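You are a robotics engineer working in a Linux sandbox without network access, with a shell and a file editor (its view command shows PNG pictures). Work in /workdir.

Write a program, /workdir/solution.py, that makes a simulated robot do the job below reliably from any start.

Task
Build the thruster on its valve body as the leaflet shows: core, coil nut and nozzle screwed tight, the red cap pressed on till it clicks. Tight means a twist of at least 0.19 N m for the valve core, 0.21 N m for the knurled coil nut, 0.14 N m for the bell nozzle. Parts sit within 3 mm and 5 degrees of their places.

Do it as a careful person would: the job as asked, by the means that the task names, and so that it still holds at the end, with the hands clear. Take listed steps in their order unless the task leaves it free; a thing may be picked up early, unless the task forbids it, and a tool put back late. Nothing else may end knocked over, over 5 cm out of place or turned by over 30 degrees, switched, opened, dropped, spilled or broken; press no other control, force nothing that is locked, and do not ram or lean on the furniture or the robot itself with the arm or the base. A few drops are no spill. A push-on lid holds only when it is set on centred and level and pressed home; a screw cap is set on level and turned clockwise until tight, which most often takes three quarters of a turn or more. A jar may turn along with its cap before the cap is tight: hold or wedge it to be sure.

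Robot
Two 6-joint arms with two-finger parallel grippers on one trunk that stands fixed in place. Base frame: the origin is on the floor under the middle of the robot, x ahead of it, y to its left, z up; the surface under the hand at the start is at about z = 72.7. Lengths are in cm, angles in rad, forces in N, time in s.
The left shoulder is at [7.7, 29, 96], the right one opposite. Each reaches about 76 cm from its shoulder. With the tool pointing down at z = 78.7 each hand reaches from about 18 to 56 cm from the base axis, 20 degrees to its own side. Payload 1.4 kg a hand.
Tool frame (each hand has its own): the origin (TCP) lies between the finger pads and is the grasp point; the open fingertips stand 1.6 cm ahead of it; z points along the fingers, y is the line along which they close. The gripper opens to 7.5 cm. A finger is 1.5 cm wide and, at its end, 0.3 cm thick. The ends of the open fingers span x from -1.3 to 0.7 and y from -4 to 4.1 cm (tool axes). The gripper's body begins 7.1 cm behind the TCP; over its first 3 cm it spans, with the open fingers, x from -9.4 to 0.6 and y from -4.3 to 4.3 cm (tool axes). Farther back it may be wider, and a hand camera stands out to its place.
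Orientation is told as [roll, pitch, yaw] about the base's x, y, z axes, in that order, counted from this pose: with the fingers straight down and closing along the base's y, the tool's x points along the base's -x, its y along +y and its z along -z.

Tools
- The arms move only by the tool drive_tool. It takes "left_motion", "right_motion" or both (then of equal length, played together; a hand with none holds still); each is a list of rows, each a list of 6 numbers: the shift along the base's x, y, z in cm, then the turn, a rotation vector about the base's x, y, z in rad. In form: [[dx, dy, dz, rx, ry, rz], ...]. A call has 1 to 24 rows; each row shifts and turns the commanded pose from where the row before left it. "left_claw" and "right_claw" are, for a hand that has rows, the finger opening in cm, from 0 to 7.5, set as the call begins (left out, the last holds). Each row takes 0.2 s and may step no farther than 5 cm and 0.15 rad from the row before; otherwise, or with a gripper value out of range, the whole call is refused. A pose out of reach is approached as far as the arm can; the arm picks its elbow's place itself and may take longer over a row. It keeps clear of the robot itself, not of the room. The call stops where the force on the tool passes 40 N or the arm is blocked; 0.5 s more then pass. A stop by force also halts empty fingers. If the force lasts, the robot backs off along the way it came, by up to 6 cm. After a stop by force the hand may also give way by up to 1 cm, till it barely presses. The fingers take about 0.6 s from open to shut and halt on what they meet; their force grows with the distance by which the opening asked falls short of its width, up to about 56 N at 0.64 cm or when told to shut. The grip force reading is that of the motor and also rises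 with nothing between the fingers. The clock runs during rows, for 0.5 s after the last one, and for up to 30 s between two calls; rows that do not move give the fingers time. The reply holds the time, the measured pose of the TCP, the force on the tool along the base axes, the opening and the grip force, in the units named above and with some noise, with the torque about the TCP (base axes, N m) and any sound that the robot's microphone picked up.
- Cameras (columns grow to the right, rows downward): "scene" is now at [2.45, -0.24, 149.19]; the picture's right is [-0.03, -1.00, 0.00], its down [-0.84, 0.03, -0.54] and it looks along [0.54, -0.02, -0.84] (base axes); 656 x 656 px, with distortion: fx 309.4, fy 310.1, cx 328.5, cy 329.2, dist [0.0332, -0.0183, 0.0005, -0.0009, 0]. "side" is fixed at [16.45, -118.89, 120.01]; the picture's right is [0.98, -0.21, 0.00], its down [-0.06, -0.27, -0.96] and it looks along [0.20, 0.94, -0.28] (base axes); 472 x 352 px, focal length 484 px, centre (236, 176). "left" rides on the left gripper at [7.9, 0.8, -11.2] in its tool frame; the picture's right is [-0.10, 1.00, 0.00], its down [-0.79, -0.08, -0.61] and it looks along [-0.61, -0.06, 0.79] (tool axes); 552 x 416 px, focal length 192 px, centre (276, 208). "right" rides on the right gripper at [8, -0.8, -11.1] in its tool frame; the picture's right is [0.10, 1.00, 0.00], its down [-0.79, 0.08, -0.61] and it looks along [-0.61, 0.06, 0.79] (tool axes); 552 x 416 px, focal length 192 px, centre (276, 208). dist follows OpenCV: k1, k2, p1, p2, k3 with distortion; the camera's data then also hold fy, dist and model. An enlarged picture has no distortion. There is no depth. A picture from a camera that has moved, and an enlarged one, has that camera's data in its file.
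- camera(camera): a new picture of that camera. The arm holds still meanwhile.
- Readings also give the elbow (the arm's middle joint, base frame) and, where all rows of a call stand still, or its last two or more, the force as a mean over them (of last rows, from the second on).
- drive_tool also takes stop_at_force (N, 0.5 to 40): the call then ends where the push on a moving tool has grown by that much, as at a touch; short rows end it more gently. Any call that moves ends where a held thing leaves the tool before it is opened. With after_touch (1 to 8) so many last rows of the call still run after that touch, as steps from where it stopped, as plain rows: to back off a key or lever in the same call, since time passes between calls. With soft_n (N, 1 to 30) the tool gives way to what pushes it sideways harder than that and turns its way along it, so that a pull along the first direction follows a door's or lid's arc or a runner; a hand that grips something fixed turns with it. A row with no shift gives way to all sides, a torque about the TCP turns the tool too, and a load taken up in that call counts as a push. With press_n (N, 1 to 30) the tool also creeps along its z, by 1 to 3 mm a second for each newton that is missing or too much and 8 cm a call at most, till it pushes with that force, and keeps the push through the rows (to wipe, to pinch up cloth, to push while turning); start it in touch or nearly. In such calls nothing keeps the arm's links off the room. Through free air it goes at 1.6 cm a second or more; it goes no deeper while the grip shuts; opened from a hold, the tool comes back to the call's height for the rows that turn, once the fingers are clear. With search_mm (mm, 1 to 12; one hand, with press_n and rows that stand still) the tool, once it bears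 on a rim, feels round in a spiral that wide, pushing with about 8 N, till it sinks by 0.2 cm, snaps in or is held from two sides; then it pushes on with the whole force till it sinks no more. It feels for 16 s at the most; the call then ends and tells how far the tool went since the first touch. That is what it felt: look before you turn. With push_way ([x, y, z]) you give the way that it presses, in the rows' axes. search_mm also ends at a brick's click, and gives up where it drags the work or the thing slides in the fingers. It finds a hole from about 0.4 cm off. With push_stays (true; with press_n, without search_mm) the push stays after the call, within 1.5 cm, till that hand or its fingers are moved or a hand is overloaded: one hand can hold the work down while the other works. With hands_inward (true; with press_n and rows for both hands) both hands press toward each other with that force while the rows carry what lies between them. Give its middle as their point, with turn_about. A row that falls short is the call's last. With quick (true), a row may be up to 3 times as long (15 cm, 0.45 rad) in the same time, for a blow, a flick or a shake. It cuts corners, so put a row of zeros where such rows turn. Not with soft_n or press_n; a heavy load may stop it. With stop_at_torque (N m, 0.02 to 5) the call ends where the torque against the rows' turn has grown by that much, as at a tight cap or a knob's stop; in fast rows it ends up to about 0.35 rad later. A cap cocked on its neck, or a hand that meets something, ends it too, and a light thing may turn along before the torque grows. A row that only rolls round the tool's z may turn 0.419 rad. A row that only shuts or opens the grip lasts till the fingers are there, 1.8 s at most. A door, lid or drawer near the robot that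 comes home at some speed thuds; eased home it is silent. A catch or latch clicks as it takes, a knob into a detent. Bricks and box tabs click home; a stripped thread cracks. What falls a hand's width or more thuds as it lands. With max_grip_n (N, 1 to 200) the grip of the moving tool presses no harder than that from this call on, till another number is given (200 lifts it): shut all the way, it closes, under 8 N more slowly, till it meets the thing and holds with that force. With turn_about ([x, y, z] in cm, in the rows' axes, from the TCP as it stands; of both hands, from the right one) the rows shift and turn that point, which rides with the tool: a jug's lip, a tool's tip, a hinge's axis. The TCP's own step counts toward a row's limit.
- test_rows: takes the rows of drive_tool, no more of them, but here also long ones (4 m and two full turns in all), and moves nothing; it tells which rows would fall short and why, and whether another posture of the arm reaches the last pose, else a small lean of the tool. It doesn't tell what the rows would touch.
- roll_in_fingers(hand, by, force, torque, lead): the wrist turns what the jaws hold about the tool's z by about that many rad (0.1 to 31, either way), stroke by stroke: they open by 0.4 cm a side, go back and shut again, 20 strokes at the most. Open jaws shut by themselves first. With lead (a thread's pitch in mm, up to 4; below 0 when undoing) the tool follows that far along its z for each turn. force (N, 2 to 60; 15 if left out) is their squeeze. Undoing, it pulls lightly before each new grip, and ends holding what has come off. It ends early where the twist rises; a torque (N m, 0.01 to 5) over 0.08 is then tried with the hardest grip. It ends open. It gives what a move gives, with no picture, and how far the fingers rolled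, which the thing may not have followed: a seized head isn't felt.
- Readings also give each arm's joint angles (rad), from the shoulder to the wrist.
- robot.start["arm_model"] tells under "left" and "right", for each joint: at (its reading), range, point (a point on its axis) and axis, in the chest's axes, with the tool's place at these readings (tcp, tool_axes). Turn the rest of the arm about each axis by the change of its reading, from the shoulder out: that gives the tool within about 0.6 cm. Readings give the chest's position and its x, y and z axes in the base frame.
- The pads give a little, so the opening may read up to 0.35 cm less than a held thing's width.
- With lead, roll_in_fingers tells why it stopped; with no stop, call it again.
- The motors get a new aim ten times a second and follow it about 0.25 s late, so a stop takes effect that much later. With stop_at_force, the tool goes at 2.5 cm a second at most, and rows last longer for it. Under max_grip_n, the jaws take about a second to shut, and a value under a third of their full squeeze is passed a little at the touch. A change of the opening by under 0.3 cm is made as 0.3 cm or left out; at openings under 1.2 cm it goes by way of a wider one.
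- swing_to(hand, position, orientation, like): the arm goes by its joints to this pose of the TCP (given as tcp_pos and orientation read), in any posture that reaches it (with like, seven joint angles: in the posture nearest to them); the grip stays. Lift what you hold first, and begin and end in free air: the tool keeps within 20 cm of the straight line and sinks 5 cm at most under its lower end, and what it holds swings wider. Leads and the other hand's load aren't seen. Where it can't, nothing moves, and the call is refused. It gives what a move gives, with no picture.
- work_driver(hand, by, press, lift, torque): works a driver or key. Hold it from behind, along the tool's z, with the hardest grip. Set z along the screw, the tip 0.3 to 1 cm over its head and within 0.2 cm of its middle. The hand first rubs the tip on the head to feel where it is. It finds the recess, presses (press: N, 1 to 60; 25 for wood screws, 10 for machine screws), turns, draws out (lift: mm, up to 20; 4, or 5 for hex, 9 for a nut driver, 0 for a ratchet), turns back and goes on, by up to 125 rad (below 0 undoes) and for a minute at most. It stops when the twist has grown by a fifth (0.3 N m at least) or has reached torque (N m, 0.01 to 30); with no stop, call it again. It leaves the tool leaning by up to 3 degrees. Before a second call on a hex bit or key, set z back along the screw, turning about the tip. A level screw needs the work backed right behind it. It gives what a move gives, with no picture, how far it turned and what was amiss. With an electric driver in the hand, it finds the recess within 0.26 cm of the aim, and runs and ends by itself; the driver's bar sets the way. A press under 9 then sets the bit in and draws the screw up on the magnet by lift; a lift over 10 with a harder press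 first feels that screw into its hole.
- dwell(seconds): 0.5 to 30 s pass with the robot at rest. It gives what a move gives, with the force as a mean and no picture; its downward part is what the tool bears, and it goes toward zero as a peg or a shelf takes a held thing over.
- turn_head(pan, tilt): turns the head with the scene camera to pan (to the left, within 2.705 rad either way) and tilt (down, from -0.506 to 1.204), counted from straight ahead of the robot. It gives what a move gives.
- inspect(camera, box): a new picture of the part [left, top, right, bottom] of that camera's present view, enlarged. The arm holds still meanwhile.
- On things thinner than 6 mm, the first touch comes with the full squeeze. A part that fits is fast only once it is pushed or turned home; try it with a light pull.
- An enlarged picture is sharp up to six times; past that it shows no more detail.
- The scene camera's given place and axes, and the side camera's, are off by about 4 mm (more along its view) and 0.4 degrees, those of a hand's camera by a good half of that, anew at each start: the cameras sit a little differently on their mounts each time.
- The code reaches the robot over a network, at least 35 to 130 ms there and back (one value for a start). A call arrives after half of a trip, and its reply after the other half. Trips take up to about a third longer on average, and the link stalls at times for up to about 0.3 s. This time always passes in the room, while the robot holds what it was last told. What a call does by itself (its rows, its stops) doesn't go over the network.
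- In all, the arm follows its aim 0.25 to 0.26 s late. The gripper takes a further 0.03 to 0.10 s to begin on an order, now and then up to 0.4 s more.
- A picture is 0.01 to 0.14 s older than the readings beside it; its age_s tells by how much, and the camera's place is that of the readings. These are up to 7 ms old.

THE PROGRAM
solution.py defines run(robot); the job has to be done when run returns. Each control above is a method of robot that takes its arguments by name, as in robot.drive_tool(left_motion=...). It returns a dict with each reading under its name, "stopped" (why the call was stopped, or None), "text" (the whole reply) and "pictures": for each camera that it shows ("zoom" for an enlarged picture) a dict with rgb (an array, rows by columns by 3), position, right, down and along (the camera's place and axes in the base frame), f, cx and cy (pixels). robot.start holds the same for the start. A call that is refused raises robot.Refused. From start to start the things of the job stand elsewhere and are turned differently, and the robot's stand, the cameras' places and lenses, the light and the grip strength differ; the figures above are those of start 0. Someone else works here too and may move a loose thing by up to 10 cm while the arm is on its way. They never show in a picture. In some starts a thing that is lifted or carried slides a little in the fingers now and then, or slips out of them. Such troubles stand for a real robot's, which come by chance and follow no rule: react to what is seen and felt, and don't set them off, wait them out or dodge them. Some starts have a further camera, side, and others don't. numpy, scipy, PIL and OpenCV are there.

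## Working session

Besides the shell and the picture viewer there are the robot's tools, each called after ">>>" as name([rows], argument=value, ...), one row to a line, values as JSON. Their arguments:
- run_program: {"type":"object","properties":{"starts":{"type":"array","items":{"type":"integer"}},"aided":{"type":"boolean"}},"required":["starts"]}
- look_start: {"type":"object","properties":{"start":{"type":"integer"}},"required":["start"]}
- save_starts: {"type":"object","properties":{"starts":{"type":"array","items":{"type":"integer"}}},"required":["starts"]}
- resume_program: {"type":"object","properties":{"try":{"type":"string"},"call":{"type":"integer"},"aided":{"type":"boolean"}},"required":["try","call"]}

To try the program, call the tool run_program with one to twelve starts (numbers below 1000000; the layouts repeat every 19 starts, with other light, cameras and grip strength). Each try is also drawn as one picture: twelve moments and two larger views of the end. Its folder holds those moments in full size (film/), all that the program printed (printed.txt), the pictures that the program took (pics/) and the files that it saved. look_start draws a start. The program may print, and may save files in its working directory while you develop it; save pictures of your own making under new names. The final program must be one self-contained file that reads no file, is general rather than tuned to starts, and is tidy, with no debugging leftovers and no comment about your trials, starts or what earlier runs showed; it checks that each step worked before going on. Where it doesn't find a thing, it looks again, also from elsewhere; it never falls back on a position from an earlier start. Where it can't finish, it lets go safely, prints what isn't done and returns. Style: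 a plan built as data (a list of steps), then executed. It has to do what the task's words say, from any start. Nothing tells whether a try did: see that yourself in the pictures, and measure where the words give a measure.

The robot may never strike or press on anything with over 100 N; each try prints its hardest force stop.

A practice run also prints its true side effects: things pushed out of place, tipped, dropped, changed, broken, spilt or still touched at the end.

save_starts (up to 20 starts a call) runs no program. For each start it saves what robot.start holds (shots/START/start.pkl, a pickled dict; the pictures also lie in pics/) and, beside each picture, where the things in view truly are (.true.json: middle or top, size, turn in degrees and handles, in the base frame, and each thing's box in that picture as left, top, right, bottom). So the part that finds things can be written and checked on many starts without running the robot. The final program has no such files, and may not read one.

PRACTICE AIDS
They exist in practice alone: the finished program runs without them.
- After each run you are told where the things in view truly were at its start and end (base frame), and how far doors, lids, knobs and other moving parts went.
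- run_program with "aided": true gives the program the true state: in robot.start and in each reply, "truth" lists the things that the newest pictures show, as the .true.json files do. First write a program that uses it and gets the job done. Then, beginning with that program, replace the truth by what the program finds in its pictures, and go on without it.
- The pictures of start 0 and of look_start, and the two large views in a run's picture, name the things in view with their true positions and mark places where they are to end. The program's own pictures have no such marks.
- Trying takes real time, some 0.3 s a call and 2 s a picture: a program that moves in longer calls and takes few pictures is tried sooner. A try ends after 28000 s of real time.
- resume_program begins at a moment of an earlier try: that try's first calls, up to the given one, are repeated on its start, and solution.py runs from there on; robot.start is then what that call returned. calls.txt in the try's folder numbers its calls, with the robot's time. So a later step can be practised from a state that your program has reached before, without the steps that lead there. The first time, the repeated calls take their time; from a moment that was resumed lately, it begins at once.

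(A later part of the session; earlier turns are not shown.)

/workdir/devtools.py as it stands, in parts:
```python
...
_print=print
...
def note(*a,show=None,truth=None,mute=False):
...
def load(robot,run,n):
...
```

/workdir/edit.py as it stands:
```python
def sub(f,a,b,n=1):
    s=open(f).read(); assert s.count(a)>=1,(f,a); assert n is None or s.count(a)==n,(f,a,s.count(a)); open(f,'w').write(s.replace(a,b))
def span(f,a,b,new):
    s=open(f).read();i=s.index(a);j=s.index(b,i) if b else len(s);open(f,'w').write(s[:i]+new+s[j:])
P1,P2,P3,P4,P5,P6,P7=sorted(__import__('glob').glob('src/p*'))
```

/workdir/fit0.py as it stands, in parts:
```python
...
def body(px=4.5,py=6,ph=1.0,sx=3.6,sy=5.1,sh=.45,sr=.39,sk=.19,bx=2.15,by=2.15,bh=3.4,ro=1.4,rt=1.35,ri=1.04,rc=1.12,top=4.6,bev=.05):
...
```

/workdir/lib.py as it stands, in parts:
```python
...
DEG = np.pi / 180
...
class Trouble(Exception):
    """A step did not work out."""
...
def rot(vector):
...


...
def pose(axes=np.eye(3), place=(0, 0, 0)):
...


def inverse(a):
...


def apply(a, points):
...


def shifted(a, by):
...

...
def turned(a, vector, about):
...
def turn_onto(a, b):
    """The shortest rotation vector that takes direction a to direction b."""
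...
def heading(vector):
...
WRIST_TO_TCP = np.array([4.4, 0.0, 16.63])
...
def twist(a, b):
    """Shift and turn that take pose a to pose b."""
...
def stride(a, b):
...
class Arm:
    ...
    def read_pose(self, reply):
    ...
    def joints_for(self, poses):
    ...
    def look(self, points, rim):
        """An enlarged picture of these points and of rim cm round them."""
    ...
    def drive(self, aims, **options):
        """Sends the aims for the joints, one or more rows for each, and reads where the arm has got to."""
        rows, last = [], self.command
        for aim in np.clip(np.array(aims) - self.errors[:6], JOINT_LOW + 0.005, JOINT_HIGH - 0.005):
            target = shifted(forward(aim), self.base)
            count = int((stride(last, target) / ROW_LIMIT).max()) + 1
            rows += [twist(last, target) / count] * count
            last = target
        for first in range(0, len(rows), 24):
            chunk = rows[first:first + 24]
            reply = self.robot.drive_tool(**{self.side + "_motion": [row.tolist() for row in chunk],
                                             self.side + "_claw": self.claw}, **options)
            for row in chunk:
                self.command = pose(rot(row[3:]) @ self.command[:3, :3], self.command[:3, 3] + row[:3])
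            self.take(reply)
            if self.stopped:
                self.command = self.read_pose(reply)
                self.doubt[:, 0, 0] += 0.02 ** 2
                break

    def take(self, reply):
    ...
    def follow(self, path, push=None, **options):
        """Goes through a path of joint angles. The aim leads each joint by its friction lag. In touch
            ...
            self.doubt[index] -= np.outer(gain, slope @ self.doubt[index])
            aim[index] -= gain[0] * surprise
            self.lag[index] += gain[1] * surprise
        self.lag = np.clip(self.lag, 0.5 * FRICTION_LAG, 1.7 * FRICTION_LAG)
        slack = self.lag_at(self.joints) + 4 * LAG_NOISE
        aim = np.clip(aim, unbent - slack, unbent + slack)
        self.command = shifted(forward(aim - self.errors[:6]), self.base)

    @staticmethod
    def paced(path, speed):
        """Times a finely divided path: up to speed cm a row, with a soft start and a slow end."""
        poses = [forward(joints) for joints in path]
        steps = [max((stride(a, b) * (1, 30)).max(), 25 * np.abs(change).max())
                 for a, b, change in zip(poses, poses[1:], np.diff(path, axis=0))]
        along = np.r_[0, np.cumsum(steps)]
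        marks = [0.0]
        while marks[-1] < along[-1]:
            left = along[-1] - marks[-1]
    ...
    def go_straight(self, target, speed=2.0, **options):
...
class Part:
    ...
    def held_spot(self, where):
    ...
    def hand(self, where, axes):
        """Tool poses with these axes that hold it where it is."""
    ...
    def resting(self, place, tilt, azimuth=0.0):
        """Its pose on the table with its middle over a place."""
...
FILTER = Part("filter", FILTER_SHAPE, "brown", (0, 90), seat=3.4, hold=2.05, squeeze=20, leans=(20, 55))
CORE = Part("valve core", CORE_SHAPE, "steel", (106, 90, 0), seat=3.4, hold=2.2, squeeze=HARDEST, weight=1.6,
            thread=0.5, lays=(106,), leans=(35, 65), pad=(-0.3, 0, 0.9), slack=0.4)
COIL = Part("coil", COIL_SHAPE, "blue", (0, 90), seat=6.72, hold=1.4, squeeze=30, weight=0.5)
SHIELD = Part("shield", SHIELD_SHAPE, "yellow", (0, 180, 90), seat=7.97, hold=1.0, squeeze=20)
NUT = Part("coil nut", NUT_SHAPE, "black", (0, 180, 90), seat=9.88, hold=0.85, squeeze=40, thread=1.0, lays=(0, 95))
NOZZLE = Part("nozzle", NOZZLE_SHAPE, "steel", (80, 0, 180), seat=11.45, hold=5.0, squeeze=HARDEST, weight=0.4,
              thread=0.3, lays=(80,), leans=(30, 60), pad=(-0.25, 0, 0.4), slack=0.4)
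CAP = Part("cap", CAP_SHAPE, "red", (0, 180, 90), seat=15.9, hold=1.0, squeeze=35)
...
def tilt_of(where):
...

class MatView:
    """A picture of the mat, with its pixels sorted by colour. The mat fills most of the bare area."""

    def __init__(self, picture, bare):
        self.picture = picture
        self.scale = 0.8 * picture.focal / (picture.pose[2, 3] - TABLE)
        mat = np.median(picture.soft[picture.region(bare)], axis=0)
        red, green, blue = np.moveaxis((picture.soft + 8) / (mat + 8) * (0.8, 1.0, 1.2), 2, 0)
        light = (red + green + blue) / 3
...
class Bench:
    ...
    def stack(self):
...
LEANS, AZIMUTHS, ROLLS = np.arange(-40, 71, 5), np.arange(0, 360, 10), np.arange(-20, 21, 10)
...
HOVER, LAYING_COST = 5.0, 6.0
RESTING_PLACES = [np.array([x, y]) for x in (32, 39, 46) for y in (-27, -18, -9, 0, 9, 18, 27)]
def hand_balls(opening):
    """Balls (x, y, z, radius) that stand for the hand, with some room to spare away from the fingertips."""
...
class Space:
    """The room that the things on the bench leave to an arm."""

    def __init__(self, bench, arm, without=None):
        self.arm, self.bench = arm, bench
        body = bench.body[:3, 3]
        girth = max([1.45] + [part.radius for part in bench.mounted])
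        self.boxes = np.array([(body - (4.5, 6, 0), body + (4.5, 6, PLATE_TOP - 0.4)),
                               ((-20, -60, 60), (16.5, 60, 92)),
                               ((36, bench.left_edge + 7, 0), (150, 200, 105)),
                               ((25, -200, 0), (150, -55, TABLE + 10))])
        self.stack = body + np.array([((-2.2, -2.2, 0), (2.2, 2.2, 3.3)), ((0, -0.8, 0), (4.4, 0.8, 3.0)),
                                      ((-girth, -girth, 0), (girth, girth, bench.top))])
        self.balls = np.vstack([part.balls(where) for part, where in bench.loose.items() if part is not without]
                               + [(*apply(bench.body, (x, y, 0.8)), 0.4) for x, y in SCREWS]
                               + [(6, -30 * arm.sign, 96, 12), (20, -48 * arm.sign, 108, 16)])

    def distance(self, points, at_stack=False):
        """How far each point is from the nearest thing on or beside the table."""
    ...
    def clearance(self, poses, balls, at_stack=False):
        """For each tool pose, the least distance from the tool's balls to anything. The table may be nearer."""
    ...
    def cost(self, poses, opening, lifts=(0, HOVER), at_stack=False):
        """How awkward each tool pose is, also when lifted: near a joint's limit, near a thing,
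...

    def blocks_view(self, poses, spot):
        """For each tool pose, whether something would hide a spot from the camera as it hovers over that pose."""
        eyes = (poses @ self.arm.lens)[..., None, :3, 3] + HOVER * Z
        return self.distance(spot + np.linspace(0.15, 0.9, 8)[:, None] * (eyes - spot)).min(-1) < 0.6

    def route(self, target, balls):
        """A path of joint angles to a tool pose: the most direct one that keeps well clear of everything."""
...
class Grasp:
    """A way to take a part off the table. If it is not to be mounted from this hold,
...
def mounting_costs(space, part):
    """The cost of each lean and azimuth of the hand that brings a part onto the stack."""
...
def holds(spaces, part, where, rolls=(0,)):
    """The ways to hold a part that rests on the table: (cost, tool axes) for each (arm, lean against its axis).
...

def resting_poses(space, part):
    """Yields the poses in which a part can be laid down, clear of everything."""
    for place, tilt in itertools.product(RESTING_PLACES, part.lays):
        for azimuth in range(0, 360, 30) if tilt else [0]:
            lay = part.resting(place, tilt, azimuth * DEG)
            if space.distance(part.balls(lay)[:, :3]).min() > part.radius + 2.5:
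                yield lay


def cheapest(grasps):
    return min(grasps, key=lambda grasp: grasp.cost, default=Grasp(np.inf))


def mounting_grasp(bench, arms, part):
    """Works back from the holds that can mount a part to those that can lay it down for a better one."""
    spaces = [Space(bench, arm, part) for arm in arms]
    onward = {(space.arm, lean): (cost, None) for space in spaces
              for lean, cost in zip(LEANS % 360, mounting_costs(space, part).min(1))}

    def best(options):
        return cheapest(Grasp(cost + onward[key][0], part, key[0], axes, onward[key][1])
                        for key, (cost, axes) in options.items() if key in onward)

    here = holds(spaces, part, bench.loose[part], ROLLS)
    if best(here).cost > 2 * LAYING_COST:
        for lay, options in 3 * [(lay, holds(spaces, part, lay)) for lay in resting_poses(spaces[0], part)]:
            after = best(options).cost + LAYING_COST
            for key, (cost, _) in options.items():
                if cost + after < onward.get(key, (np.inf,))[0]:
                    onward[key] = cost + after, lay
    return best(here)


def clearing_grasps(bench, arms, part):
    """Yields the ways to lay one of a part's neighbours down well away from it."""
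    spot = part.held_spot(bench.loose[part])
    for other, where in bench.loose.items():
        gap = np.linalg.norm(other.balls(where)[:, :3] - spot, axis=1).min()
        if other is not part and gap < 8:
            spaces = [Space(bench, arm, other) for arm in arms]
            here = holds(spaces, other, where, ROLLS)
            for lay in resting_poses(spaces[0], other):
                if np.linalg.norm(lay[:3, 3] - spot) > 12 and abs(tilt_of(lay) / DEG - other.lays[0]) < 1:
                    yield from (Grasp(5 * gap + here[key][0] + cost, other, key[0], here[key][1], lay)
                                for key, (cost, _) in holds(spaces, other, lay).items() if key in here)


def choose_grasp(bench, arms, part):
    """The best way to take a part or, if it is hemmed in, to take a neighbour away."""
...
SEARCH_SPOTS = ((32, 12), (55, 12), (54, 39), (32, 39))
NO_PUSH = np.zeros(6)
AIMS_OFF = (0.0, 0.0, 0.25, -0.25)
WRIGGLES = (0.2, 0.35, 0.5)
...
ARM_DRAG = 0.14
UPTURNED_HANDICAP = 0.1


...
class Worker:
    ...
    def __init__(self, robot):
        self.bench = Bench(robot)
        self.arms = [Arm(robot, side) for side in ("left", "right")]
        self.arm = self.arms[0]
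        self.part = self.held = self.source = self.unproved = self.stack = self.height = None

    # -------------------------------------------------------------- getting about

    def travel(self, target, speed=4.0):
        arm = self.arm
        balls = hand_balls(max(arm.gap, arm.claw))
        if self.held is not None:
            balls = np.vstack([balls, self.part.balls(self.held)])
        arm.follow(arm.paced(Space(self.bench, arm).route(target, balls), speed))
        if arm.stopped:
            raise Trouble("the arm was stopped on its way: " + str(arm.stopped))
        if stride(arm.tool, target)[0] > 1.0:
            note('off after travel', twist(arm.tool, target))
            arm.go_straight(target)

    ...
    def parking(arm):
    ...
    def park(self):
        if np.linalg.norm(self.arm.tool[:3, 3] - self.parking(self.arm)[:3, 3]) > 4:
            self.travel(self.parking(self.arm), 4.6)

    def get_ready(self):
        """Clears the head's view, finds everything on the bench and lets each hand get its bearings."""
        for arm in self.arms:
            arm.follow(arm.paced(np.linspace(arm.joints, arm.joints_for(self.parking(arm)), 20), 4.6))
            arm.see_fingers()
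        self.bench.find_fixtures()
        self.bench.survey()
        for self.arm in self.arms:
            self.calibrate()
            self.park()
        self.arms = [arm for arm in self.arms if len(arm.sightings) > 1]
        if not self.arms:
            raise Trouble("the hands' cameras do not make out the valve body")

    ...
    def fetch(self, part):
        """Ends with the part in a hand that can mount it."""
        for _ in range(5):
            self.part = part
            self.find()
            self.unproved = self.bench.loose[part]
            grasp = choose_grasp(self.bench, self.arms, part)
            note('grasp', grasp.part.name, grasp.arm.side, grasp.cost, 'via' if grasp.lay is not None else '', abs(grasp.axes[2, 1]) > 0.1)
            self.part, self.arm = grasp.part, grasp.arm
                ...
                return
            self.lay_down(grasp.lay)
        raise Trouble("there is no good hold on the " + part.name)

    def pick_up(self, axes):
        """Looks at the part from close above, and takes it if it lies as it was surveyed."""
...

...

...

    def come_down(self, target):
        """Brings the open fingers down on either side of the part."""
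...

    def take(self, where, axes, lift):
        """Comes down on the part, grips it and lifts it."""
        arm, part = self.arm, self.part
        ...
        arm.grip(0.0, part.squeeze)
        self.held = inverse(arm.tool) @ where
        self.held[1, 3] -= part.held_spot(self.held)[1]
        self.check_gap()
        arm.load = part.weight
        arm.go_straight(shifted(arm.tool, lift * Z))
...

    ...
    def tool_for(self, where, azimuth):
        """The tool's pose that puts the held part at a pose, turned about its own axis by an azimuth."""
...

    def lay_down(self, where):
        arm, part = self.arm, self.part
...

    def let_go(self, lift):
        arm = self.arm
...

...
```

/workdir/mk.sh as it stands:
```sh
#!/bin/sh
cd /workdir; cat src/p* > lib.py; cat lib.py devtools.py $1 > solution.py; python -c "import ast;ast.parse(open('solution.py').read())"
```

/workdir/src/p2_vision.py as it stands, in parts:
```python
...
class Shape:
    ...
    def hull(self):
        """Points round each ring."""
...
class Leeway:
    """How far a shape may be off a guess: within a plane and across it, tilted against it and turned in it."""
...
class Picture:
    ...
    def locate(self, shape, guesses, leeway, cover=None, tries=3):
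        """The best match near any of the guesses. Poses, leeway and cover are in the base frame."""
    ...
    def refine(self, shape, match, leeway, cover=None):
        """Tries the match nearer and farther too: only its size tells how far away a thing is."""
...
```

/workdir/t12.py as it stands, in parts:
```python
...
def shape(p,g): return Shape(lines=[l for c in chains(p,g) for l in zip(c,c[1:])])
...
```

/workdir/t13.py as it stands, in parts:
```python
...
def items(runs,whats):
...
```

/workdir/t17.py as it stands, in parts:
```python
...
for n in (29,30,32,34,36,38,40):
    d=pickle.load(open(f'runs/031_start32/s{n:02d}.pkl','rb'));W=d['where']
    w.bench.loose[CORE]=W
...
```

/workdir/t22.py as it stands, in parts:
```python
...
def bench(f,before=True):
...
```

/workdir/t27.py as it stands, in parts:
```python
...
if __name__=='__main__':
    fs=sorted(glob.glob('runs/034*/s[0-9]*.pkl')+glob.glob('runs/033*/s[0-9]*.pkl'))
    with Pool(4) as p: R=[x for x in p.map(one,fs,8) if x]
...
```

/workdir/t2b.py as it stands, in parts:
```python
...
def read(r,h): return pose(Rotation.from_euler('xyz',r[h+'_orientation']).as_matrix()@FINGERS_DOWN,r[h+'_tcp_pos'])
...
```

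```bash
cd /workdir && export OMP_NUM_THREADS=1 OPENBLAS_NUM_THREADS=1 && cat t19.py && python t19.py > /tmp/t19_before.txt; cat > /tmp/ed.py <<'E'
from edit import *
sub(P3,'''            if self.stopped:
                self.command = self.read_pose(reply)''','''            if self.stopped or any("out of reach" in key for key in reply):
                self.command = self.read_pose(reply)''')
sub(P5,'''                               ((-20, -60, 60), (16.5, 60, 92)),
''','''                               ((-20, -60, 60), (16.5, 60, 92)),
                               ((-20, -13, 86), (18.3, 13, 104)),
''')
sub(P5,'''    def blocks_view(self''','''    def least_bad(self, poses, opening):
        """Like cost, but if none of the poses can be taken, it tells by how much each one misses."""
        costs = self.cost(poses, opening)
        if np.isfinite(costs.min()):
            return costs
        room = self.arm.room(self.arm.joints_for(poses))
        return -100 * np.minimum(10 * room, self.clearance(poses, hand_balls(opening)))

    def has_room_for(self, part, where):
        return self.distance(part.balls(where)[:, :3]).min() > part.radius + 2.5

    def blocks_view(self''')
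span(P5,'def resting_poses','def cheapest','''def resting_poses(space, part, tilts):
    """The poses with these tilts in which a part can be laid down, clear of everything."""
    poses = [part.resting(place, tilt, azimuth * DEG) for place, tilt in itertools.product(RESTING_PLACES, tilts)
             for azimuth in (range(0, 360, 30) if tilt else [0])]
    return [where for where in poses if space.has_room_for(part, where)]


''')
sub(P5,'''        for lay, options in 3 * [(lay, holds(spaces, part, lay)) for lay in resting_poses(spaces[0], part)]:
''','''        lays = resting_poses(spaces[0], part, part.lays)
        for lay, options in 3 * [(lay, holds(spaces, part, lay)) for lay in lays]:
''')
sub(P5,'''            for lay in resting_poses(spaces[0], other):
                if np.linalg.norm(lay[:3, 3] - spot) > 12 and abs(tilt_of(lay) / DEG - other.lays[0]) < 1:
''','''            for lay in resting_poses(spaces[0], other, other.lays[:1]):
                if np.linalg.norm(lay[:3, 3] - spot) > 12:
''')
span(P6,'    def travel(self','    @staticmethod\n    def parking','''    def travel(self, target):
        """Takes the hand to a pose, round whatever is in the way, and more gently if it carries a part."""
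        arm, speed = self.arm, FREE_SPEED
        balls = hand_balls(max(arm.gap, arm.claw))
        if self.held is not None:
            balls, speed = np.vstack([balls, self.part.balls(self.held)]), CARRYING_SPEED
        for _ in range(3):
            arm.follow(arm.paced(Space(self.bench, arm).route(target, balls), speed))
            if arm.stopped:
                raise Trouble("the arm was stopped on its way: " + str(arm.stopped))
            if stride(arm.tool, target)[0] < 1.0:
                return
            note('off after travel', twist(arm.tool, target))

''')
sub(P6,"self.travel(self.parking(self.arm), 4.6)","self.travel(self.parking(self.arm))")
sub(P6,"arm.joints_for(self.parking(arm)), 20), 4.6))","arm.joints_for(self.parking(arm)), 20), FREE_SPEED))")
sub(P6,"NO_PUSH = np.zeros(6)\n","FREE_SPEED, CARRYING_SPEED = 4.2, 3.2\nNO_PUSH = np.zeros(6)\n")
sub(P6,"UPTURNED_HANDICAP = 0.1\n","UPTURNED_HANDICAP = 0.13\nPROPS = [0 * X] + [rot(azimuth * DEG * Z) @ X * tip * DEG for tip in (15, 30) for azimuth in range(0, 360, 36)]\n")
sub(P6,"self.lay_down(grasp.lay)","self.lay_down([grasp.lay])")
span(P6,'    def pick_up(self','    def come_down','''    def see_loose(self, picture, where, propped):
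        """Finds the part near a pose: lying as it would on the bare table, or propped up on something."""
        part, middle = self.part, self.part.middle(where)
        if propped:
            guesses = [shifted(turned(where, tip, middle), 0.7 * Z) for tip in PROPS]
            leeway, tries = Leeway(Z, 1.8, 0.5, 5 * DEG, 8 * DEG), 6
        else:
            guesses = [turned(where, turn * DEG * Z, middle) for turn in (range(-10, 11, 5) if lies(where) else [0])]
            leeway, tries = Leeway(Z, 1.8, 0.3, 1.5 * DEG, 5 * DEG), 3
        match = picture.locate(part.shape, guesses, leeway, self.arm.hides, tries)
        return picture.refine(part.shape, match, Leeway(Z, 0, 0, 1 * DEG, 1 * DEG), self.arm.hides)

    def pick_up(self, axes):
        """Looks at the part from close above, and takes it if it lies about as it was surveyed."""
        arm, part = self.arm, self.part
        surveyed = self.bench.loose[part]
        ways = surveyed, part.flipped(surveyed)
        arm.claw = part.opening
        self.travel(shifted(part.hand(surveyed, axes), HOVER * Z))
        picture = arm.look(apply(surveyed, part.shape.hull()), 2.5)
        match, flipped = (self.see_loose(picture, where, False) for where in ways)
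        if max(match.quality, flipped.quality) < 0.5:
            propped = [self.see_loose(picture, where, True) for where in ways]
            if max(way.quality for way in propped) > 0.54:
                match, flipped = propped
        note('hover', match.quality, match.pose[:3, 3] - surveyed[:3, 3], flipped.quality, show=(picture, part.shape, match.pose))
        if 180 in part.rests and flipped.quality > max(match.quality - UPTURNED_HANDICAP * surveyed[2, 2], 0.45):
            self.bench.loose[part], self.unproved = ways[1], None
            raise Trouble("the %s lies the other way round" % part.name)
        if match.quality < 0.38:
            raise Trouble("the %s is no longer where it was" % part.name)
        if lies(surveyed):
            axes = rot((heading(match.pose[:3, 2]) - heading(surveyed[:3, 2])) * Z) @ axes
        self.source, self.unproved = self.bench.loose.pop(part), None
        self.take(match.pose, axes, 3.5)

''')
sub(P6,'''        """Comes down on the part, grips it and lifts it."""''','''        """Comes down on the part, grips it, which centres and squares it between the fingers, and lifts it."""''')
sub(P6,'''        self.held = inverse(arm.tool) @ where
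        self.held[1, 3] -= part.held_spot(self.held)[1]
''','''        held = inverse(arm.tool) @ where
        axis, spot = held[:3, 2], part.held_spot(held)
        self.held = shifted(turned(held, turn_onto(axis, axis * (1, 0, 1)), spot), -spot[1] * Y)
''')
span(P6,'    def lay_down(self','    def let_go','''    def lay_down(self, places):
        """Lays the part down in the handiest of these poses."""
        arm, part = self.arm, self.part
        ways = [(where, self.tool_for(where, azimuth * DEG)) for where in places
                for azimuth in (np.r_[ROLLS, ROLLS + 180] if lies(where) else AZIMUTHS)]
        poses, here = np.array([tool for _, tool in ways]), arm.tool
        costs = Space(self.bench, arm).least_bad(poses, part.opening)
        where, target = ways[np.argmin(costs + [stride(here, there) @ (0.05, 0.1) for there in poses])]
        note('lay', costs.min(), part.middle(where), tilt_of(where) / DEG)
        self.travel(shifted(target, 3.5 * Z))
        arm.go_straight(shifted(target, Z), 1.5)
        arm.go_straight(shifted(target, -0.6 * Z), 0.6, push=NO_PUSH)
        note('laid', twist(target, arm.tool) / (1, 1, 1, DEG, DEG, DEG), arm.reply[arm.side + '_ft_force'], mute=True)
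        self.let_go(HOVER)
        self.bench.loose[part] = where

''')
sub(P6,'''            self.height = None
            self.lay_down(self.source)
''','''            self.height = None
            space, part = Space(self.bench, arm), self.part
            self.lay_down(resting_poses(space, part, part.lays[:1]) + [self.source] * space.has_room_for(part, self.source))
''')
sub(P5,"return self.distance(part.balls(where)[:, :3]).min() > part.radius + 2.5","return bool(self.distance(part.balls(where)[:, :3]).min() > part.radius + 2.5)")
sub(P4,'''class MatView:''','''def lies(where):
    """Whether a part is on its side."""
    return abs(where[2, 2]) < 0.9


class MatView:''')
E
PYTHONPATH=$PYTHONPATH:. python /tmp/ed.py && ./mk.sh e14.py && python t19.py > /tmp/t19_after.txt; diff /tmp/t19_before.txt /tmp/t19_after.txt | cut -c1-250
```

```text
from t18 import *
ORDER=[FILTER,CORE,COIL,SHIELD,NUT,NOZZLE,CAP]
rng=np.random.default_rng(0)
for name,w in benches():
    b=w.bench;s=name[5:];t=time.time()
    for p in ORDER:
        keep=b.loose[p]
        variants=[keep]+([p.resting(p.middle(keep),106,heading(keep[:3,2]))] if p is CORE else [])
        if len(sys.argv)>1: variants=[p.resting(p.middle(keep),tl,rng.uniform(0,6.3)) for tl in p.rests[1:]]
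        for v in variants:
            b.loose[p]=v;s+=' |%s%.0f'%(p.name[-4:],tilt_of(v)/DEG)
            try:
                for k in range(4):
                    g=choose_grasp(b,w.arms,p)
                    s+=f' {g.arm.side[0]}{g.cost:.1f}/{np.degrees(np.arctan2(-g.axes[2,0],-g.axes[2,2])):.0f}'
                    if g.lay is None:break
                    s+=">%.0f"%(tilt_of(g.lay)/DEG);b.loose[p]=g.lay
            except Trouble as e: s+=' FAIL'
        b.loose.pop(p,None);b.mounted[p]=p.seat
    print(s,f'{time.time()-t:.0f}s')
3c3
< 21 |lter0 l0.3/40 |core91 r10.5/-10>106 r3.9/-40 |core106 r10.5/-5>106 r3.9/-40 |coil1 l0.6/40 |ield1 l0.9/40 | nut0 l1.1/40 |zzle80 l7.9/-0>80 l0.9/-30 |cap1 l0.9/40 2s
---
> 21 |lter0 l0.3/40 |core91 r10.5/-10>106 r3.9/-40 |core106 r10.5/-5>106 r3.9/-40 |coil1 l0.6/40 |ield1 l0.9/40 | nut0 l1.1/40 |zzle80 l8.0/-10>80 l0.9/-30 |cap1 l0.9/40 2s
7c7
< 25 |lter0 r0.5/40 |core91 r10.7/-20>106 r4.1/-40 |core106 r10.9/-20>106 r4.1/-40 |coil0 r0.5/40 |ield1 l0.9/40 | nut0 r1.1/40 |zzle79 l0.9/-30 |cap1 l1.0/40 1s
---
> 25 |lter0 r0.5/40 |core91 r10.7/-20>106 r4.1/-40 |core106 r10.9/-20>106 r4.1/-40 |coil0 r0.5/40 |ield1 l0.9/40 | nut0 r1.1/40 |zzle79 l0.9/-30 |cap1 l1.0/40 2s
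```

```bash
cd /workdir && export OMP_NUM_THREADS=1 OPENBLAS_NUM_THREADS=1 && cat t18.py | head -30; cat > t43.py <<'E'
exec(open('lib.py').read());exec(open('devtools.py').read())
import sys,glob
note=lambda *a,**k:None
class R: pass
ORDER=[FILTER,CORE,COIL,SHIELD,NUT,NOZZLE,CAP]
if __name__=='__main__':
  for run in sorted(glob.glob('runs/041*')+glob.glob('runs/034*')+glob.glob('runs/031*')):
    n=min(int(f.split('state')[1][:-4]) for f in glob.glob(run+'/state*.pkl'))
    try: w,=load(R(),run[5:],n)
    except Exception as e: _print(run,e);continue
    b=w.bench;s=run[5:]
    for p in ORDER:
        keep=b.loose[p];s+=' |%s%.0f'%(p.name[-4:],tilt_of(keep)/DEG)
        try:
            for k in range(4):
                g=choose_grasp(b,w.arms,p)
                T=g.part.hand(b.loose[g.part],g.axes);wr=apply(T,-WRIST_TO_TCP)
                s+=f' {g.arm.side[0]}{g.cost:.1f}/{np.degrees(np.arctan2(-g.axes[2,0],-g.axes[2,2])):.0f}'+(' W%.0f,%.0f'%tuple(wr[:2]) if wr[0]<25.5 and abs(wr[1])<16 else '')
                if g.lay is None:break
                s+=">%.0f"%(tilt_of(g.lay)/DEG);b.loose[g.part]=g.lay
        except Trouble as e: s+=' FAIL'
        b.loose.pop(p,None);b.mounted[p]=p.seat
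    _print(s)
E
python t43.py
```

```text
from dv import *
import glob,json,lib
lib.note=lambda *a,**k:None
np.set_printoptions(suppress=True,precision=1,linewidth=250)
start=pickle.load(open(sorted(glob.glob('shots/*/start.pkl'))[0],'rb'))
class R0: start=start
def benches():
  import os
  for f in sorted(glob.glob('runs/*/survey.pkl')):
    scene,shots,truth=pickle.load(open(f,'rb'));it=iter(shots)
    class R:
        start={'pictures':{'scene':scene}}
        def inspect(s,**k): return {'pictures':{'zoom':next(it)}}
    b=Bench(R());c=f.replace('survey','bench')
    if os.path.exists(c): b.body,b.leaflet,b.left_edge,L=pickle.load(open(c,'rb'));b.loose={p:L[p.name] for p in PARTS if p.name in L}
    else: b.find_fixtures();b.survey();pickle.dump((b.body,b.leaflet,b.left_edge,{p.name:w for p,w in b.loose.items()}),open(c,'wb'))
    w=Worker(R0);w.bench=b
    yield f[9:16],w
if __name__=='__main__':
  for name,w in benches():
    b=w.bench;b.loose.pop(FILTER);b.mounted[FILTER]=3.4;s=name+str(b.body[:2,3].round())
    for hold in (2.1,2.7):
      part=replace(CORE,hold=hold);s+=' || '
      for lean in (55,60,65,70):
        best=[]
        for arm in w.arms:
            sp=Space(b,arm,CORE);poses=part.hand(raised(b.body,3.9),ATTITUDES[list(LEANS).index(lean)])
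            c=sp.cost(poses,part.opening,(0,3),at_stack=True);c6=np.max([np.roll(c,k) for k in range(3)],axis=0)
            best.append('%4.1f'%min(c6.min(),99))
        s+=f' {lean}:'+'/'.join(best)
031_start31 |lter0 l0.4/40 |core91 r10.8/35>106 l3.9/-40 |coil1 l0.5/40 |ield0 l0.9/40 | nut0 r2.4/50 |zzle79 l8.0/-0>80 l0.9/-30 |cap1 l1.1/40
031_start32 |lter0 r0.3/40 |core90 r44.8/45>106 l37.9/-40 |coil1 l0.6/40 |ield0 r1.0/40 | nut0 r1.2/40 |zzle80 l7.8/-20 |cap1 l1.1/45
031_start33 |lter0 r0.3/40 |core90 r5.1/-25 |coil1 l0.5/40 |ield1 r0.9/40 | nut0 r1.3/45 |zzle79 r3.1/-20 |cap0 l0.9/40
031_start34 |lter0 l0.4/40 |core106 l10.6/-0>106 l3.9/-40 |coil1 l0.5/40 |ield0 l1.0/40 | nut0 l1.1/40 |zzle80 r2.2/-20 |cap1 l1.0/40
034_start39 |lter0 r0.4/40 |core90 r1.2/-35 |coil1 l0.7/45 |ield0 r0.9/40 | nut0 r1.1/40 |zzle79 l7.0/-35 |cap1 r0.9/40
034_start40 |lter0 l0.3/40 |core91 r10.5/-10>106 r3.9/-40 |coil1 l0.6/40 |ield0 l0.8/40 | nut0 l1.1/40 |zzle80 l8.0/-15>80 l0.9/-30 |cap0 l0.9/40
034_start43 |lter0 r0.6/40 |core91 r1.2/-35 |coil1 l0.5/40 |ield1 r0.9/40 | nut0 l1.1/40 |zzle80 r8.1/10>80 l0.9/-30 W25,-3 |cap2 l1.0/40
034_start44 |lter0 l0.5/40 |core91 r10.7/-20>106 r4.0/-40 |coil1 r0.5/40 |ield0 l0.9/40 | nut0 r1.0/40 |zzle79 l0.9/-30 |cap1 l1.0/40
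034_start45 |lter0 l0.4/40 |core89 l3.3/-25 |coil1 l0.8/40 |ield0 l0.9/40 | nut0 r1.1/40 |zzle81 r8.1/15>80 l0.9/-30 |cap2 l0.9/40
034_start46 |lter0 l0.4/40 |core90 r10.8/25>106 r4.0/-40 |coil0 l0.5/40 |ield0 l1.0/40 | nut0 r1.4/45 |zzle80 l7.9/-0>80 l0.9/-30 |cap1 l0.9/40
034_start47 |lter0 l0.4/40 |core91 r10.7/35>106 l3.9/-40 |coil1 l0.8/40 |ield1 l0.8/40 | nut0 l1.2/45 |zzle80 l7.9/-0>80 l0.9/-30 |cap1 l0.9/40
034_start57 |lter0 r0.4/40 |core90 r10.6/15>106 r3.9/-40 |coil1 l1.0/45 |ield1 r0.9/40 | nut0 r1.1/40 |zzle80 r7.9/-0>80 r0.9/-30 |cap1 l1.9/50
041_start100 |lter0 r0.4/40 |core90 r1.2/-35 |coil0 l0.5/40 |ield0 r0.9/40 | nut0 l1.1/40 |zzle80 r8.1/10>80 l0.9/-30 W25,-3 |cap0 l0.8/40
041_start101 |lter0 l0.5/40 |core90 r10.7/-20>106 r4.0/-40 |coil0 r0.5/40 |ield0 l0.9/40 | nut0 r1.1/40 |zzle80 l0.9/-30 |cap0 l0.9/40
041_start102 |lter0 l0.4/40 |core90 l3.3/-25 |coil0 l0.7/40 |ield0 l0.8/40 | nut0 r1.2/40 |zzle80 r8.1/15>80 l0.9/-30 W25,-3 |cap0 l0.9/40
041_start103 |lter0 l0.4/40 |core90 r10.7/25>106 r4.0/-40 |coil0 l0.5/40 |ield0 l0.9/40 | nut0 r1.4/45 |zzle80 l7.9/-0>80 l0.8/-30 |cap0 l0.8/40
041_start104 |lter0 l0.4/40 |core90 r10.7/35>106 l3.9/-40 |coil0 l0.7/40 |ield0 l0.9/40 | nut0 l1.2/45 |zzle80 l7.9/-0>80 l0.9/-30 |cap0 l0.9/40
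041_start105 |lter0 l0.3/40 |core90 l10.7/30>106 r3.9/-40 |coil0 l0.6/40 |ield0 l0.9/40 W24,4 | nut0 l1.1/40 |zzle80 l8.0/5>80 l0.8/-30 W25,6 |cap0 l0.8/40
041_start106 |lter0 r0.4/40 |core90 r10.6/10>106 r3.8/-40 |coil0 l0.5/40 |ield0 r0.9/40 | nut0 l1.1/40 |zzle80 l2.1/-20 |cap0 l0.8/40
041_start107 |lter0 l0.4/40 |core90 r10.9/35>106 l4.0/-40 |coil0 l0.5/40 |ield0 l0.8/40 | nut0 r2.3/50 |zzle80 l7.9/-0>80 l0.9/-30 |cap0 l1.0/40
041_start108 |lter0 r0.3/40 |core90 r20.1/45>106 l13.3/-40 |coil0 l0.6/40 |ield0 r0.8/40 | nut0 r1.1/40 |zzle80 l7.6/-20 |cap0 l1.0/45
041_start109 |lter0 r0.3/40 |core90 r4.9/-25 |coil0 l0.5/40 |ield0 r0.9/40 | nut0 r2.2/50 |zzle80 r2.8/-20 |cap0 l0.9/40
041_start110 |lter0 l0.4/40 |core106 l10.5/-0>106 l3.9/-40 |coil0 l0.5/40 |ield0 l0.9/40 | nut0 l1.1/40 |zzle80 r2.2/-20 |cap0 l0.9/40
041_start111 |lter0 r0.3/40 |core90 r10.6/-0>106 r3.9/-40 |coil0 r0.5/40 |ield0 r0.8/40 | nut0 r1.1/40 |zzle80 l1.4/-30 |cap0 r0.8/40
```

```bash
cd /workdir && export OMP_NUM_THREADS=1 OPENBLAS_NUM_THREADS=1 && cat > t44.py <<'E'
exec(open('t43.py').read().split("if __name__")[0])
def first(run): return load(R(),run[5:],min(int(f.split('state')[1][:-4]) for f in glob.glob(run+'/state*.pkl')))[0]
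runs=sorted(glob.glob('runs/041*')+glob.glob('runs/034*')+glob.glob('runs/031*')+glob.glob('runs/033*'))
W=[first(r) for r in runs]
for r,w in zip(runs,W):
    b=w.bench;b.loose.pop(FILTER);b.mounted[FILTER]=3.4
    b.loose[CORE]=CORE.resting(CORE.middle(b.loose[CORE]),106,heading(b.loose[CORE][:3,2]))
    c=[]
    for o in W:
        m=np.array([mounting_costs(Space(b,a,CORE),CORE).min(1) for a in o.arms])
        c.append(m[:,list(LEANS).index(65)].min())
    _print(r[5:],int(r.split('start')[1])%19,b.body[:2,3],b.leaflet[:2,3],np.percentile(c,[0,50,75,90,100],method='nearest'))
E
python t44.py
```

```text
031_start31 12 [56.49  8.72] [66.37 29.16] [2.07 2.11 2.12 2.13 2.14]
031_start32 13 [51.04 -1.47] [59.64 14.3 ] [ 2.58 35.94 35.96 35.97 36.  ]
031_start33 14 [48.02  3.67] [53.68 18.01] [2.09 2.12 2.14 2.15 2.16]
031_start34 15 [56.91  9.28] [65.96 17.73] [2.07 2.11 2.11 2.12 2.14]
033_start35 16 [52.28 -5.94] [66.14  9.13] [2.1  2.15 2.18 2.2  2.23]
033_start36 17 [52.77  3.61] [62.97 28.89] [2.07 2.09 2.1  2.12 2.14]
033_start37 18 [51.98 -0.86] [61.84 15.78] [2.13 2.15 2.16 2.18 2.18]
033_start38 0 [57.36 -5.41] [61.25  7.49] [2.1  2.13 2.13 2.14 2.15]
034_start39 1 [52.51 -6.04] [62.89 16.36] [2.05 2.08 2.08 2.09 2.1 ]
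034_start40 2 [47.14  4.3 ] [60.07 18.31] [2.1  2.12 2.14 2.16 2.19]
034_start43 5 [51.9   3.47] [61.9  12.26] [2.07 2.1  2.11 2.12 2.13]
034_start44 6 [47.27 -5.34] [57.48 14.18] [2.08 2.11 2.12 2.13 2.15]
034_start45 7 [53.04  3.96] [60.7  20.46] [2.08 2.12 2.13 2.14 2.17]
034_start46 8 [51.86  8.89] [58.13 31.2 ] [2.06 2.07 2.09 2.1  2.1 ]
034_start47 9 [57.15  9.36] [66.25 34.56] [2.07 2.11 2.12 2.13 2.16]
034_start57 0 [57.32 -5.91] [61.43  6.98] [2.1  2.13 2.13 2.14 2.15]
041_start100 5 [52.67  4.51] [63.01 13.16] [2.07 2.09 2.1  2.11 2.12]
041_start101 6 [47.14 -6.21] [57.08 13.23] [2.07 2.11 2.11 2.13 2.14]
041_start102 7 [52.22  3.53] [59.78 20.02] [2.08 2.12 2.13 2.15 2.17]
041_start103 8 [51.09  8.81] [57.04 31.11] [2.06 2.08 2.09 2.1  2.11]
041_start104 9 [56.67  9.09] [65.2 34. ] [2.07 2.11 2.12 2.14 2.16]
041_start105 10 [51.75  9.14] [58.31 24.82] [2.06 2.07 2.09 2.09 2.1 ]
041_start106 11 [52.57  4.09] [63.14 14.45] [2.07 2.09 2.11 2.12 2.13]
041_start107 12 [56.76  8.16] [66.46 28.58] [2.07 2.1  2.11 2.12 2.13]
041_start108 13 [52.2  -1.73] [60.6  14.02] [ 3.57 11.48 11.49 11.5  11.52]
041_start109 14 [47.44  3.15] [53.26 17.48] [2.1  2.13 2.15 2.16 2.17]
041_start110 15 [57.14  8.91] [65.8  17.25] [2.07 2.1  2.11 2.12 2.14]
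041_start111 16 [52.06 -5.52] [65.89  9.64] [2.1  2.15 2.18 2.2  2.22]
```

```bash
cd /workdir && export OMP_NUM_THREADS=1 OPENBLAS_NUM_THREADS=1 && cat > t45.py <<'E'
exec(open('t44.py').read().split("runs=sorted")[0])
for r in ['runs/031_start32','runs/041_start108']:
    w=first(r);b=w.bench;b.loose.pop(FILTER);b.mounted[FILTER]=3.4
    _print(b.body[:2,3],{p.name:(p.middle(x)[:2]-b.body[:2,3]).round(1) for p,x in b.loose.items()})
    for out in [None]+list(b.loose):
        keep=dict(b.loose);b.loose.pop(out,None)
        m=np.array([mounting_costs(Space(b,a,CORE),CORE)[list(LEANS).index(65)] for a in w.arms])
        _print(out and out.name,[[(int(AZIMUTHS[i]),round(x[i],1)) for i in np.flatnonzero(np.isfinite(x))] for x in m]);b.loose=keep
E
python t45.py
```

```text
[51.04 -1.47] {'cap': array([-6.6, 26.4]), 'coil': array([-5.8, 16.1]), 'shield': array([-17.4,   9.4]), 'coil nut': array([ -6.6, -17.2]), 'valve core': array([ 12.3, -12.7]), 'nozzle': array([-11.8,  -1. ])}
None [[(340, np.float64(35.9)), (350, np.float64(35.9))], [(350, np.float64(36.1))]]
cap [[(340, np.float64(35.9)), (350, np.float64(35.9))], [(350, np.float64(36.1))]]
coil [[(290, np.float64(3.4)), (300, np.float64(2.2)), (310, np.float64(2.1)), (320, np.float64(2.3)), (330, np.float64(35.9)), (340, np.float64(35.9)), (350, np.float64(35.9))], [(350, np.float64(36.1))]]
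shield [[(340, np.float64(2.2)), (350, np.float64(14.7))], [(350, np.float64(14.7))]]
coil nut [[(340, np.float64(35.9)), (350, np.float64(35.9))], [(70, np.float64(2.1)), (80, np.float64(2.2)), (90, np.float64(2.3)), (100, np.float64(2.5)), (350, np.float64(36.1))]]
valve core [[(340, np.float64(35.9)), (350, np.float64(35.9))], [(350, np.float64(36.1))]]
nozzle [[(0, np.float64(35.9)), (10, np.float64(3.6)), (20, np.float64(2.2)), (30, np.float64(2.3)), (340, np.float64(35.9)), (350, np.float64(35.9))], [(0, np.float64(36.1)), (10, np.float64(3.7)), (20, np.float64(2.1)), (30, np.float64(2.1)), (40, np.float64(2.1)), (50, np.float64(2.1)), (60, np.float64(3.5)), (350, np.float64(36.1))]]
[52.2  -1.73] {'cap': array([-6.7, 26.4]), 'coil': array([-5.9, 16.2]), 'shield': array([-17.7,   9.4]), 'coil nut': array([ -6.7, -17.3]), 'valve core': array([ 12.5, -12.8]), 'nozzle': array([-11.9,  -1.1])}
None [[(340, np.float64(11.5)), (350, np.float64(21.9))], [(350, np.float64(22.0))]]
cap [[(340, np.float64(11.5)), (350, np.float64(21.9))], [(350, np.float64(22.0))]]
coil [[(290, np.float64(3.4)), (300, np.float64(2.2)), (310, np.float64(2.1)), (320, np.float64(2.1)), (330, np.float64(11.5)), (340, np.float64(11.5)), (350, np.float64(21.9))], [(350, np.float64(22.0))]]
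shield [[(340, np.float64(2.3)), (350, np.float64(21.9))], [(350, np.float64(22.0))]]
coil nut [[(340, np.float64(11.5)), (350, np.float64(21.9))], [(70, np.float64(2.1)), (80, np.float64(2.2)), (90, np.float64(2.3)), (100, np.float64(2.5)), (350, np.float64(22.0))]]
valve core [[(340, np.float64(11.5)), (350, np.float64(21.9))], [(350, np.float64(22.0))]]
nozzle [[(0, np.float64(11.5)), (10, np.float64(3.1)), (20, np.float64(2.2)), (30, np.float64(2.3)), (340, np.float64(11.5)), (350, np.float64(11.5))], [(0, np.float64(11.6)), (10, np.float64(3.2)), (20, np.float64(2.1)), (30, np.float64(2.1)), (40, np.float64(2.1)), (50, np.float64(2.1)), (60, np.float64(3.1)), (350, np.float64(11.6))]]
```

```bash
cd /workdir && export OMP_NUM_THREADS=1 OPENBLAS_NUM_THREADS=1 && cat > /tmp/ed.py <<'E'
from edit import *
sub(P5,'''    """The room that the things on the bench leave to an arm."""

    def __init__(self, bench, arm, without=None):''','''    """The room that the things on the bench, without the given loose parts, leave to an arm."""

    def __init__(self, bench, arm, *without):''')
sub(P5,"if part is not without]","if part not in without]")
sub(P5,'''def mounting_grasp(bench, arms, part):''','''def mounting_grasp(bench, arms, part, *without):''')
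sub(P5,"spaces = [Space(bench, arm, part) for arm in arms]","spaces = [Space(bench, arm, part, *without) for arm in arms]")
span(P5,'def clearing_grasps',None,'''def clearing_grasp(bench, arms, part, other):
    """The best way to lay another part down, well away from the wanted one and from the stack."""
    spaces, spot = [Space(bench, arm, other) for arm in arms], part.held_spot(bench.loose[part])
    afterwards = mounting_grasp(bench, arms, part, other).cost
    gap = np.linalg.norm(other.balls(bench.loose[other])[:, :3] - spot, axis=1).min()
    if np.isinf(afterwards):
        if gap > 8:
            return Grasp(np.inf)
        afterwards = 100 + 5 * gap
    here = holds(spaces, other, bench.loose[other], ROLLS)
    lays = [lay for lay in resting_poses(spaces[0], other, other.lays[:1])
            if np.linalg.norm(lay[:3, 3] - spot) > 12 and np.linalg.norm(lay[:3, 3] - bench.body[:3, 3]) > 23]
    return cheapest(Grasp(here[key][0] + cost + LAYING_COST + afterwards, other, key[0], here[key][1], lay)
                    for lay in lays for key, (cost, _) in holds(spaces, other, lay).items() if key in here)


def choose_grasp(bench, arms, part):
    """The best way to take a part or, if another one is too much in the way, to take that away."""
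    grasp = mounting_grasp(bench, arms, part)
    if grasp.cost > 3 * LAYING_COST:
        grasp = cheapest([grasp] + [clearing_grasp(bench, arms, part, other)
                                    for other in bench.loose if other is not part])
    if np.isinf(grasp.cost):
        raise Trouble("neither hand can get at the " + part.name)
    return grasp
''')
E
PYTHONPATH=$PYTHONPATH:. python /tmp/ed.py && ./mk.sh e14.py && sed -i 's/s+=f. {g.arm.side\[0\]}/s+=("" if g.part is p else " ["+g.part.name+str(g.lay[:2,3].round())+"]")+f'"'"' {g.arm.side[0]}/' t43.py && time python t43.py | grep "\[\|FAIL"; cat t21.py | head -40
```

```text
031_start32 |lter0 r0.3/40 |core90 [coil[32. 18.]] l17.8/15>0 r11.9/50>106 l4.3/-40 |coil0 r0.6/40 |ield0 r1.0/40 | nut0 r1.2/40 |zzle80 l7.8/-20 |cap1 l1.1/45
041_start108 |lter0 r0.3/40 |core90 [coil[39. 18.]] l17.6/20>0 r11.4/45>106 l4.5/-40 |coil0 r0.6/40 |ield0 r0.8/40 | nut0 r1.1/40 |zzle80 l7.6/-20 |cap0 l1.0/45
from t18 import *
from multiprocessing import Pool
ORDER=[FILTER,CORE,COIL,SHIELD,NUT,NOZZLE,CAP]
BOX={FILTER:(22,66,-20,45),COIL:(25,62,-5,56),SHIELD:(23,62,-40,12),CORE:(21,66,-34,20),NUT:(22,65,-36,24),NOZZLE:(22,58,-20,52),CAP:(28,60,-20,52)}
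W=list(benches())
def one(seed):
    rng=np.random.default_rng(seed);name,w=W[seed%len(W)];b=w.bench;b.loose={};b.mounted={};out=[]
    for p in ORDER:
        while True:
            x0,x1,y0,y1=BOX[p];wh=p.resting(np.array([rng.uniform(x0,x1),rng.uniform(y0,y1)]),90 if p is CORE else p.rests[0],rng.uniform(0,6.3))
            bl=p.balls(wh)
            if (Space(b,w.arms[0]).distance(bl[:,:3])-bl[:,3]).min()>float(sys.argv[2]): b.loose[p]=wh;break
    for p in ORDER:
        v=b.loose[p];n=0
        try:
            for k in range(5):
                g=choose_grasp(b,w.arms,p)
                if g.lay is None:break
                n+=1 if g.part is p else 10;b.loose[g.part]=g.lay
        except Trouble: n=-1
        b.loose.pop(p);bl=p.balls(v);gap=(Space(b,w.arms[0]).distance(bl[:,:3])-bl[:,3]).min()
        out.append((p.name,n,p.middle(v)[:2],heading(v[:3,2])/DEG,gap,b.body[:2,3]));b.mounted[p]=p.seat
    return out
if __name__=='__main__':
    with Pool(4) as p: R=sum(p.map(one,range(int(sys.argv[1]))),[])
    for p in ORDER:
        r=[x for x in R if x[0]==p.name];print(p.name,'fail',sum(x[1]<0 for x in r),'lays',dict(zip(*[a.tolist() for a in np.unique([x[1] for x in r],return_counts=True)])))
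    for x in sorted(R,key=lambda x:x[0]):
        if x[1]<0: print(x[0],x[2],'%.0f gap %.1f'%(x[3],x[4]),x[5])
real	0m41.646s
user	0m41.057s
sys	0m0.576s
```

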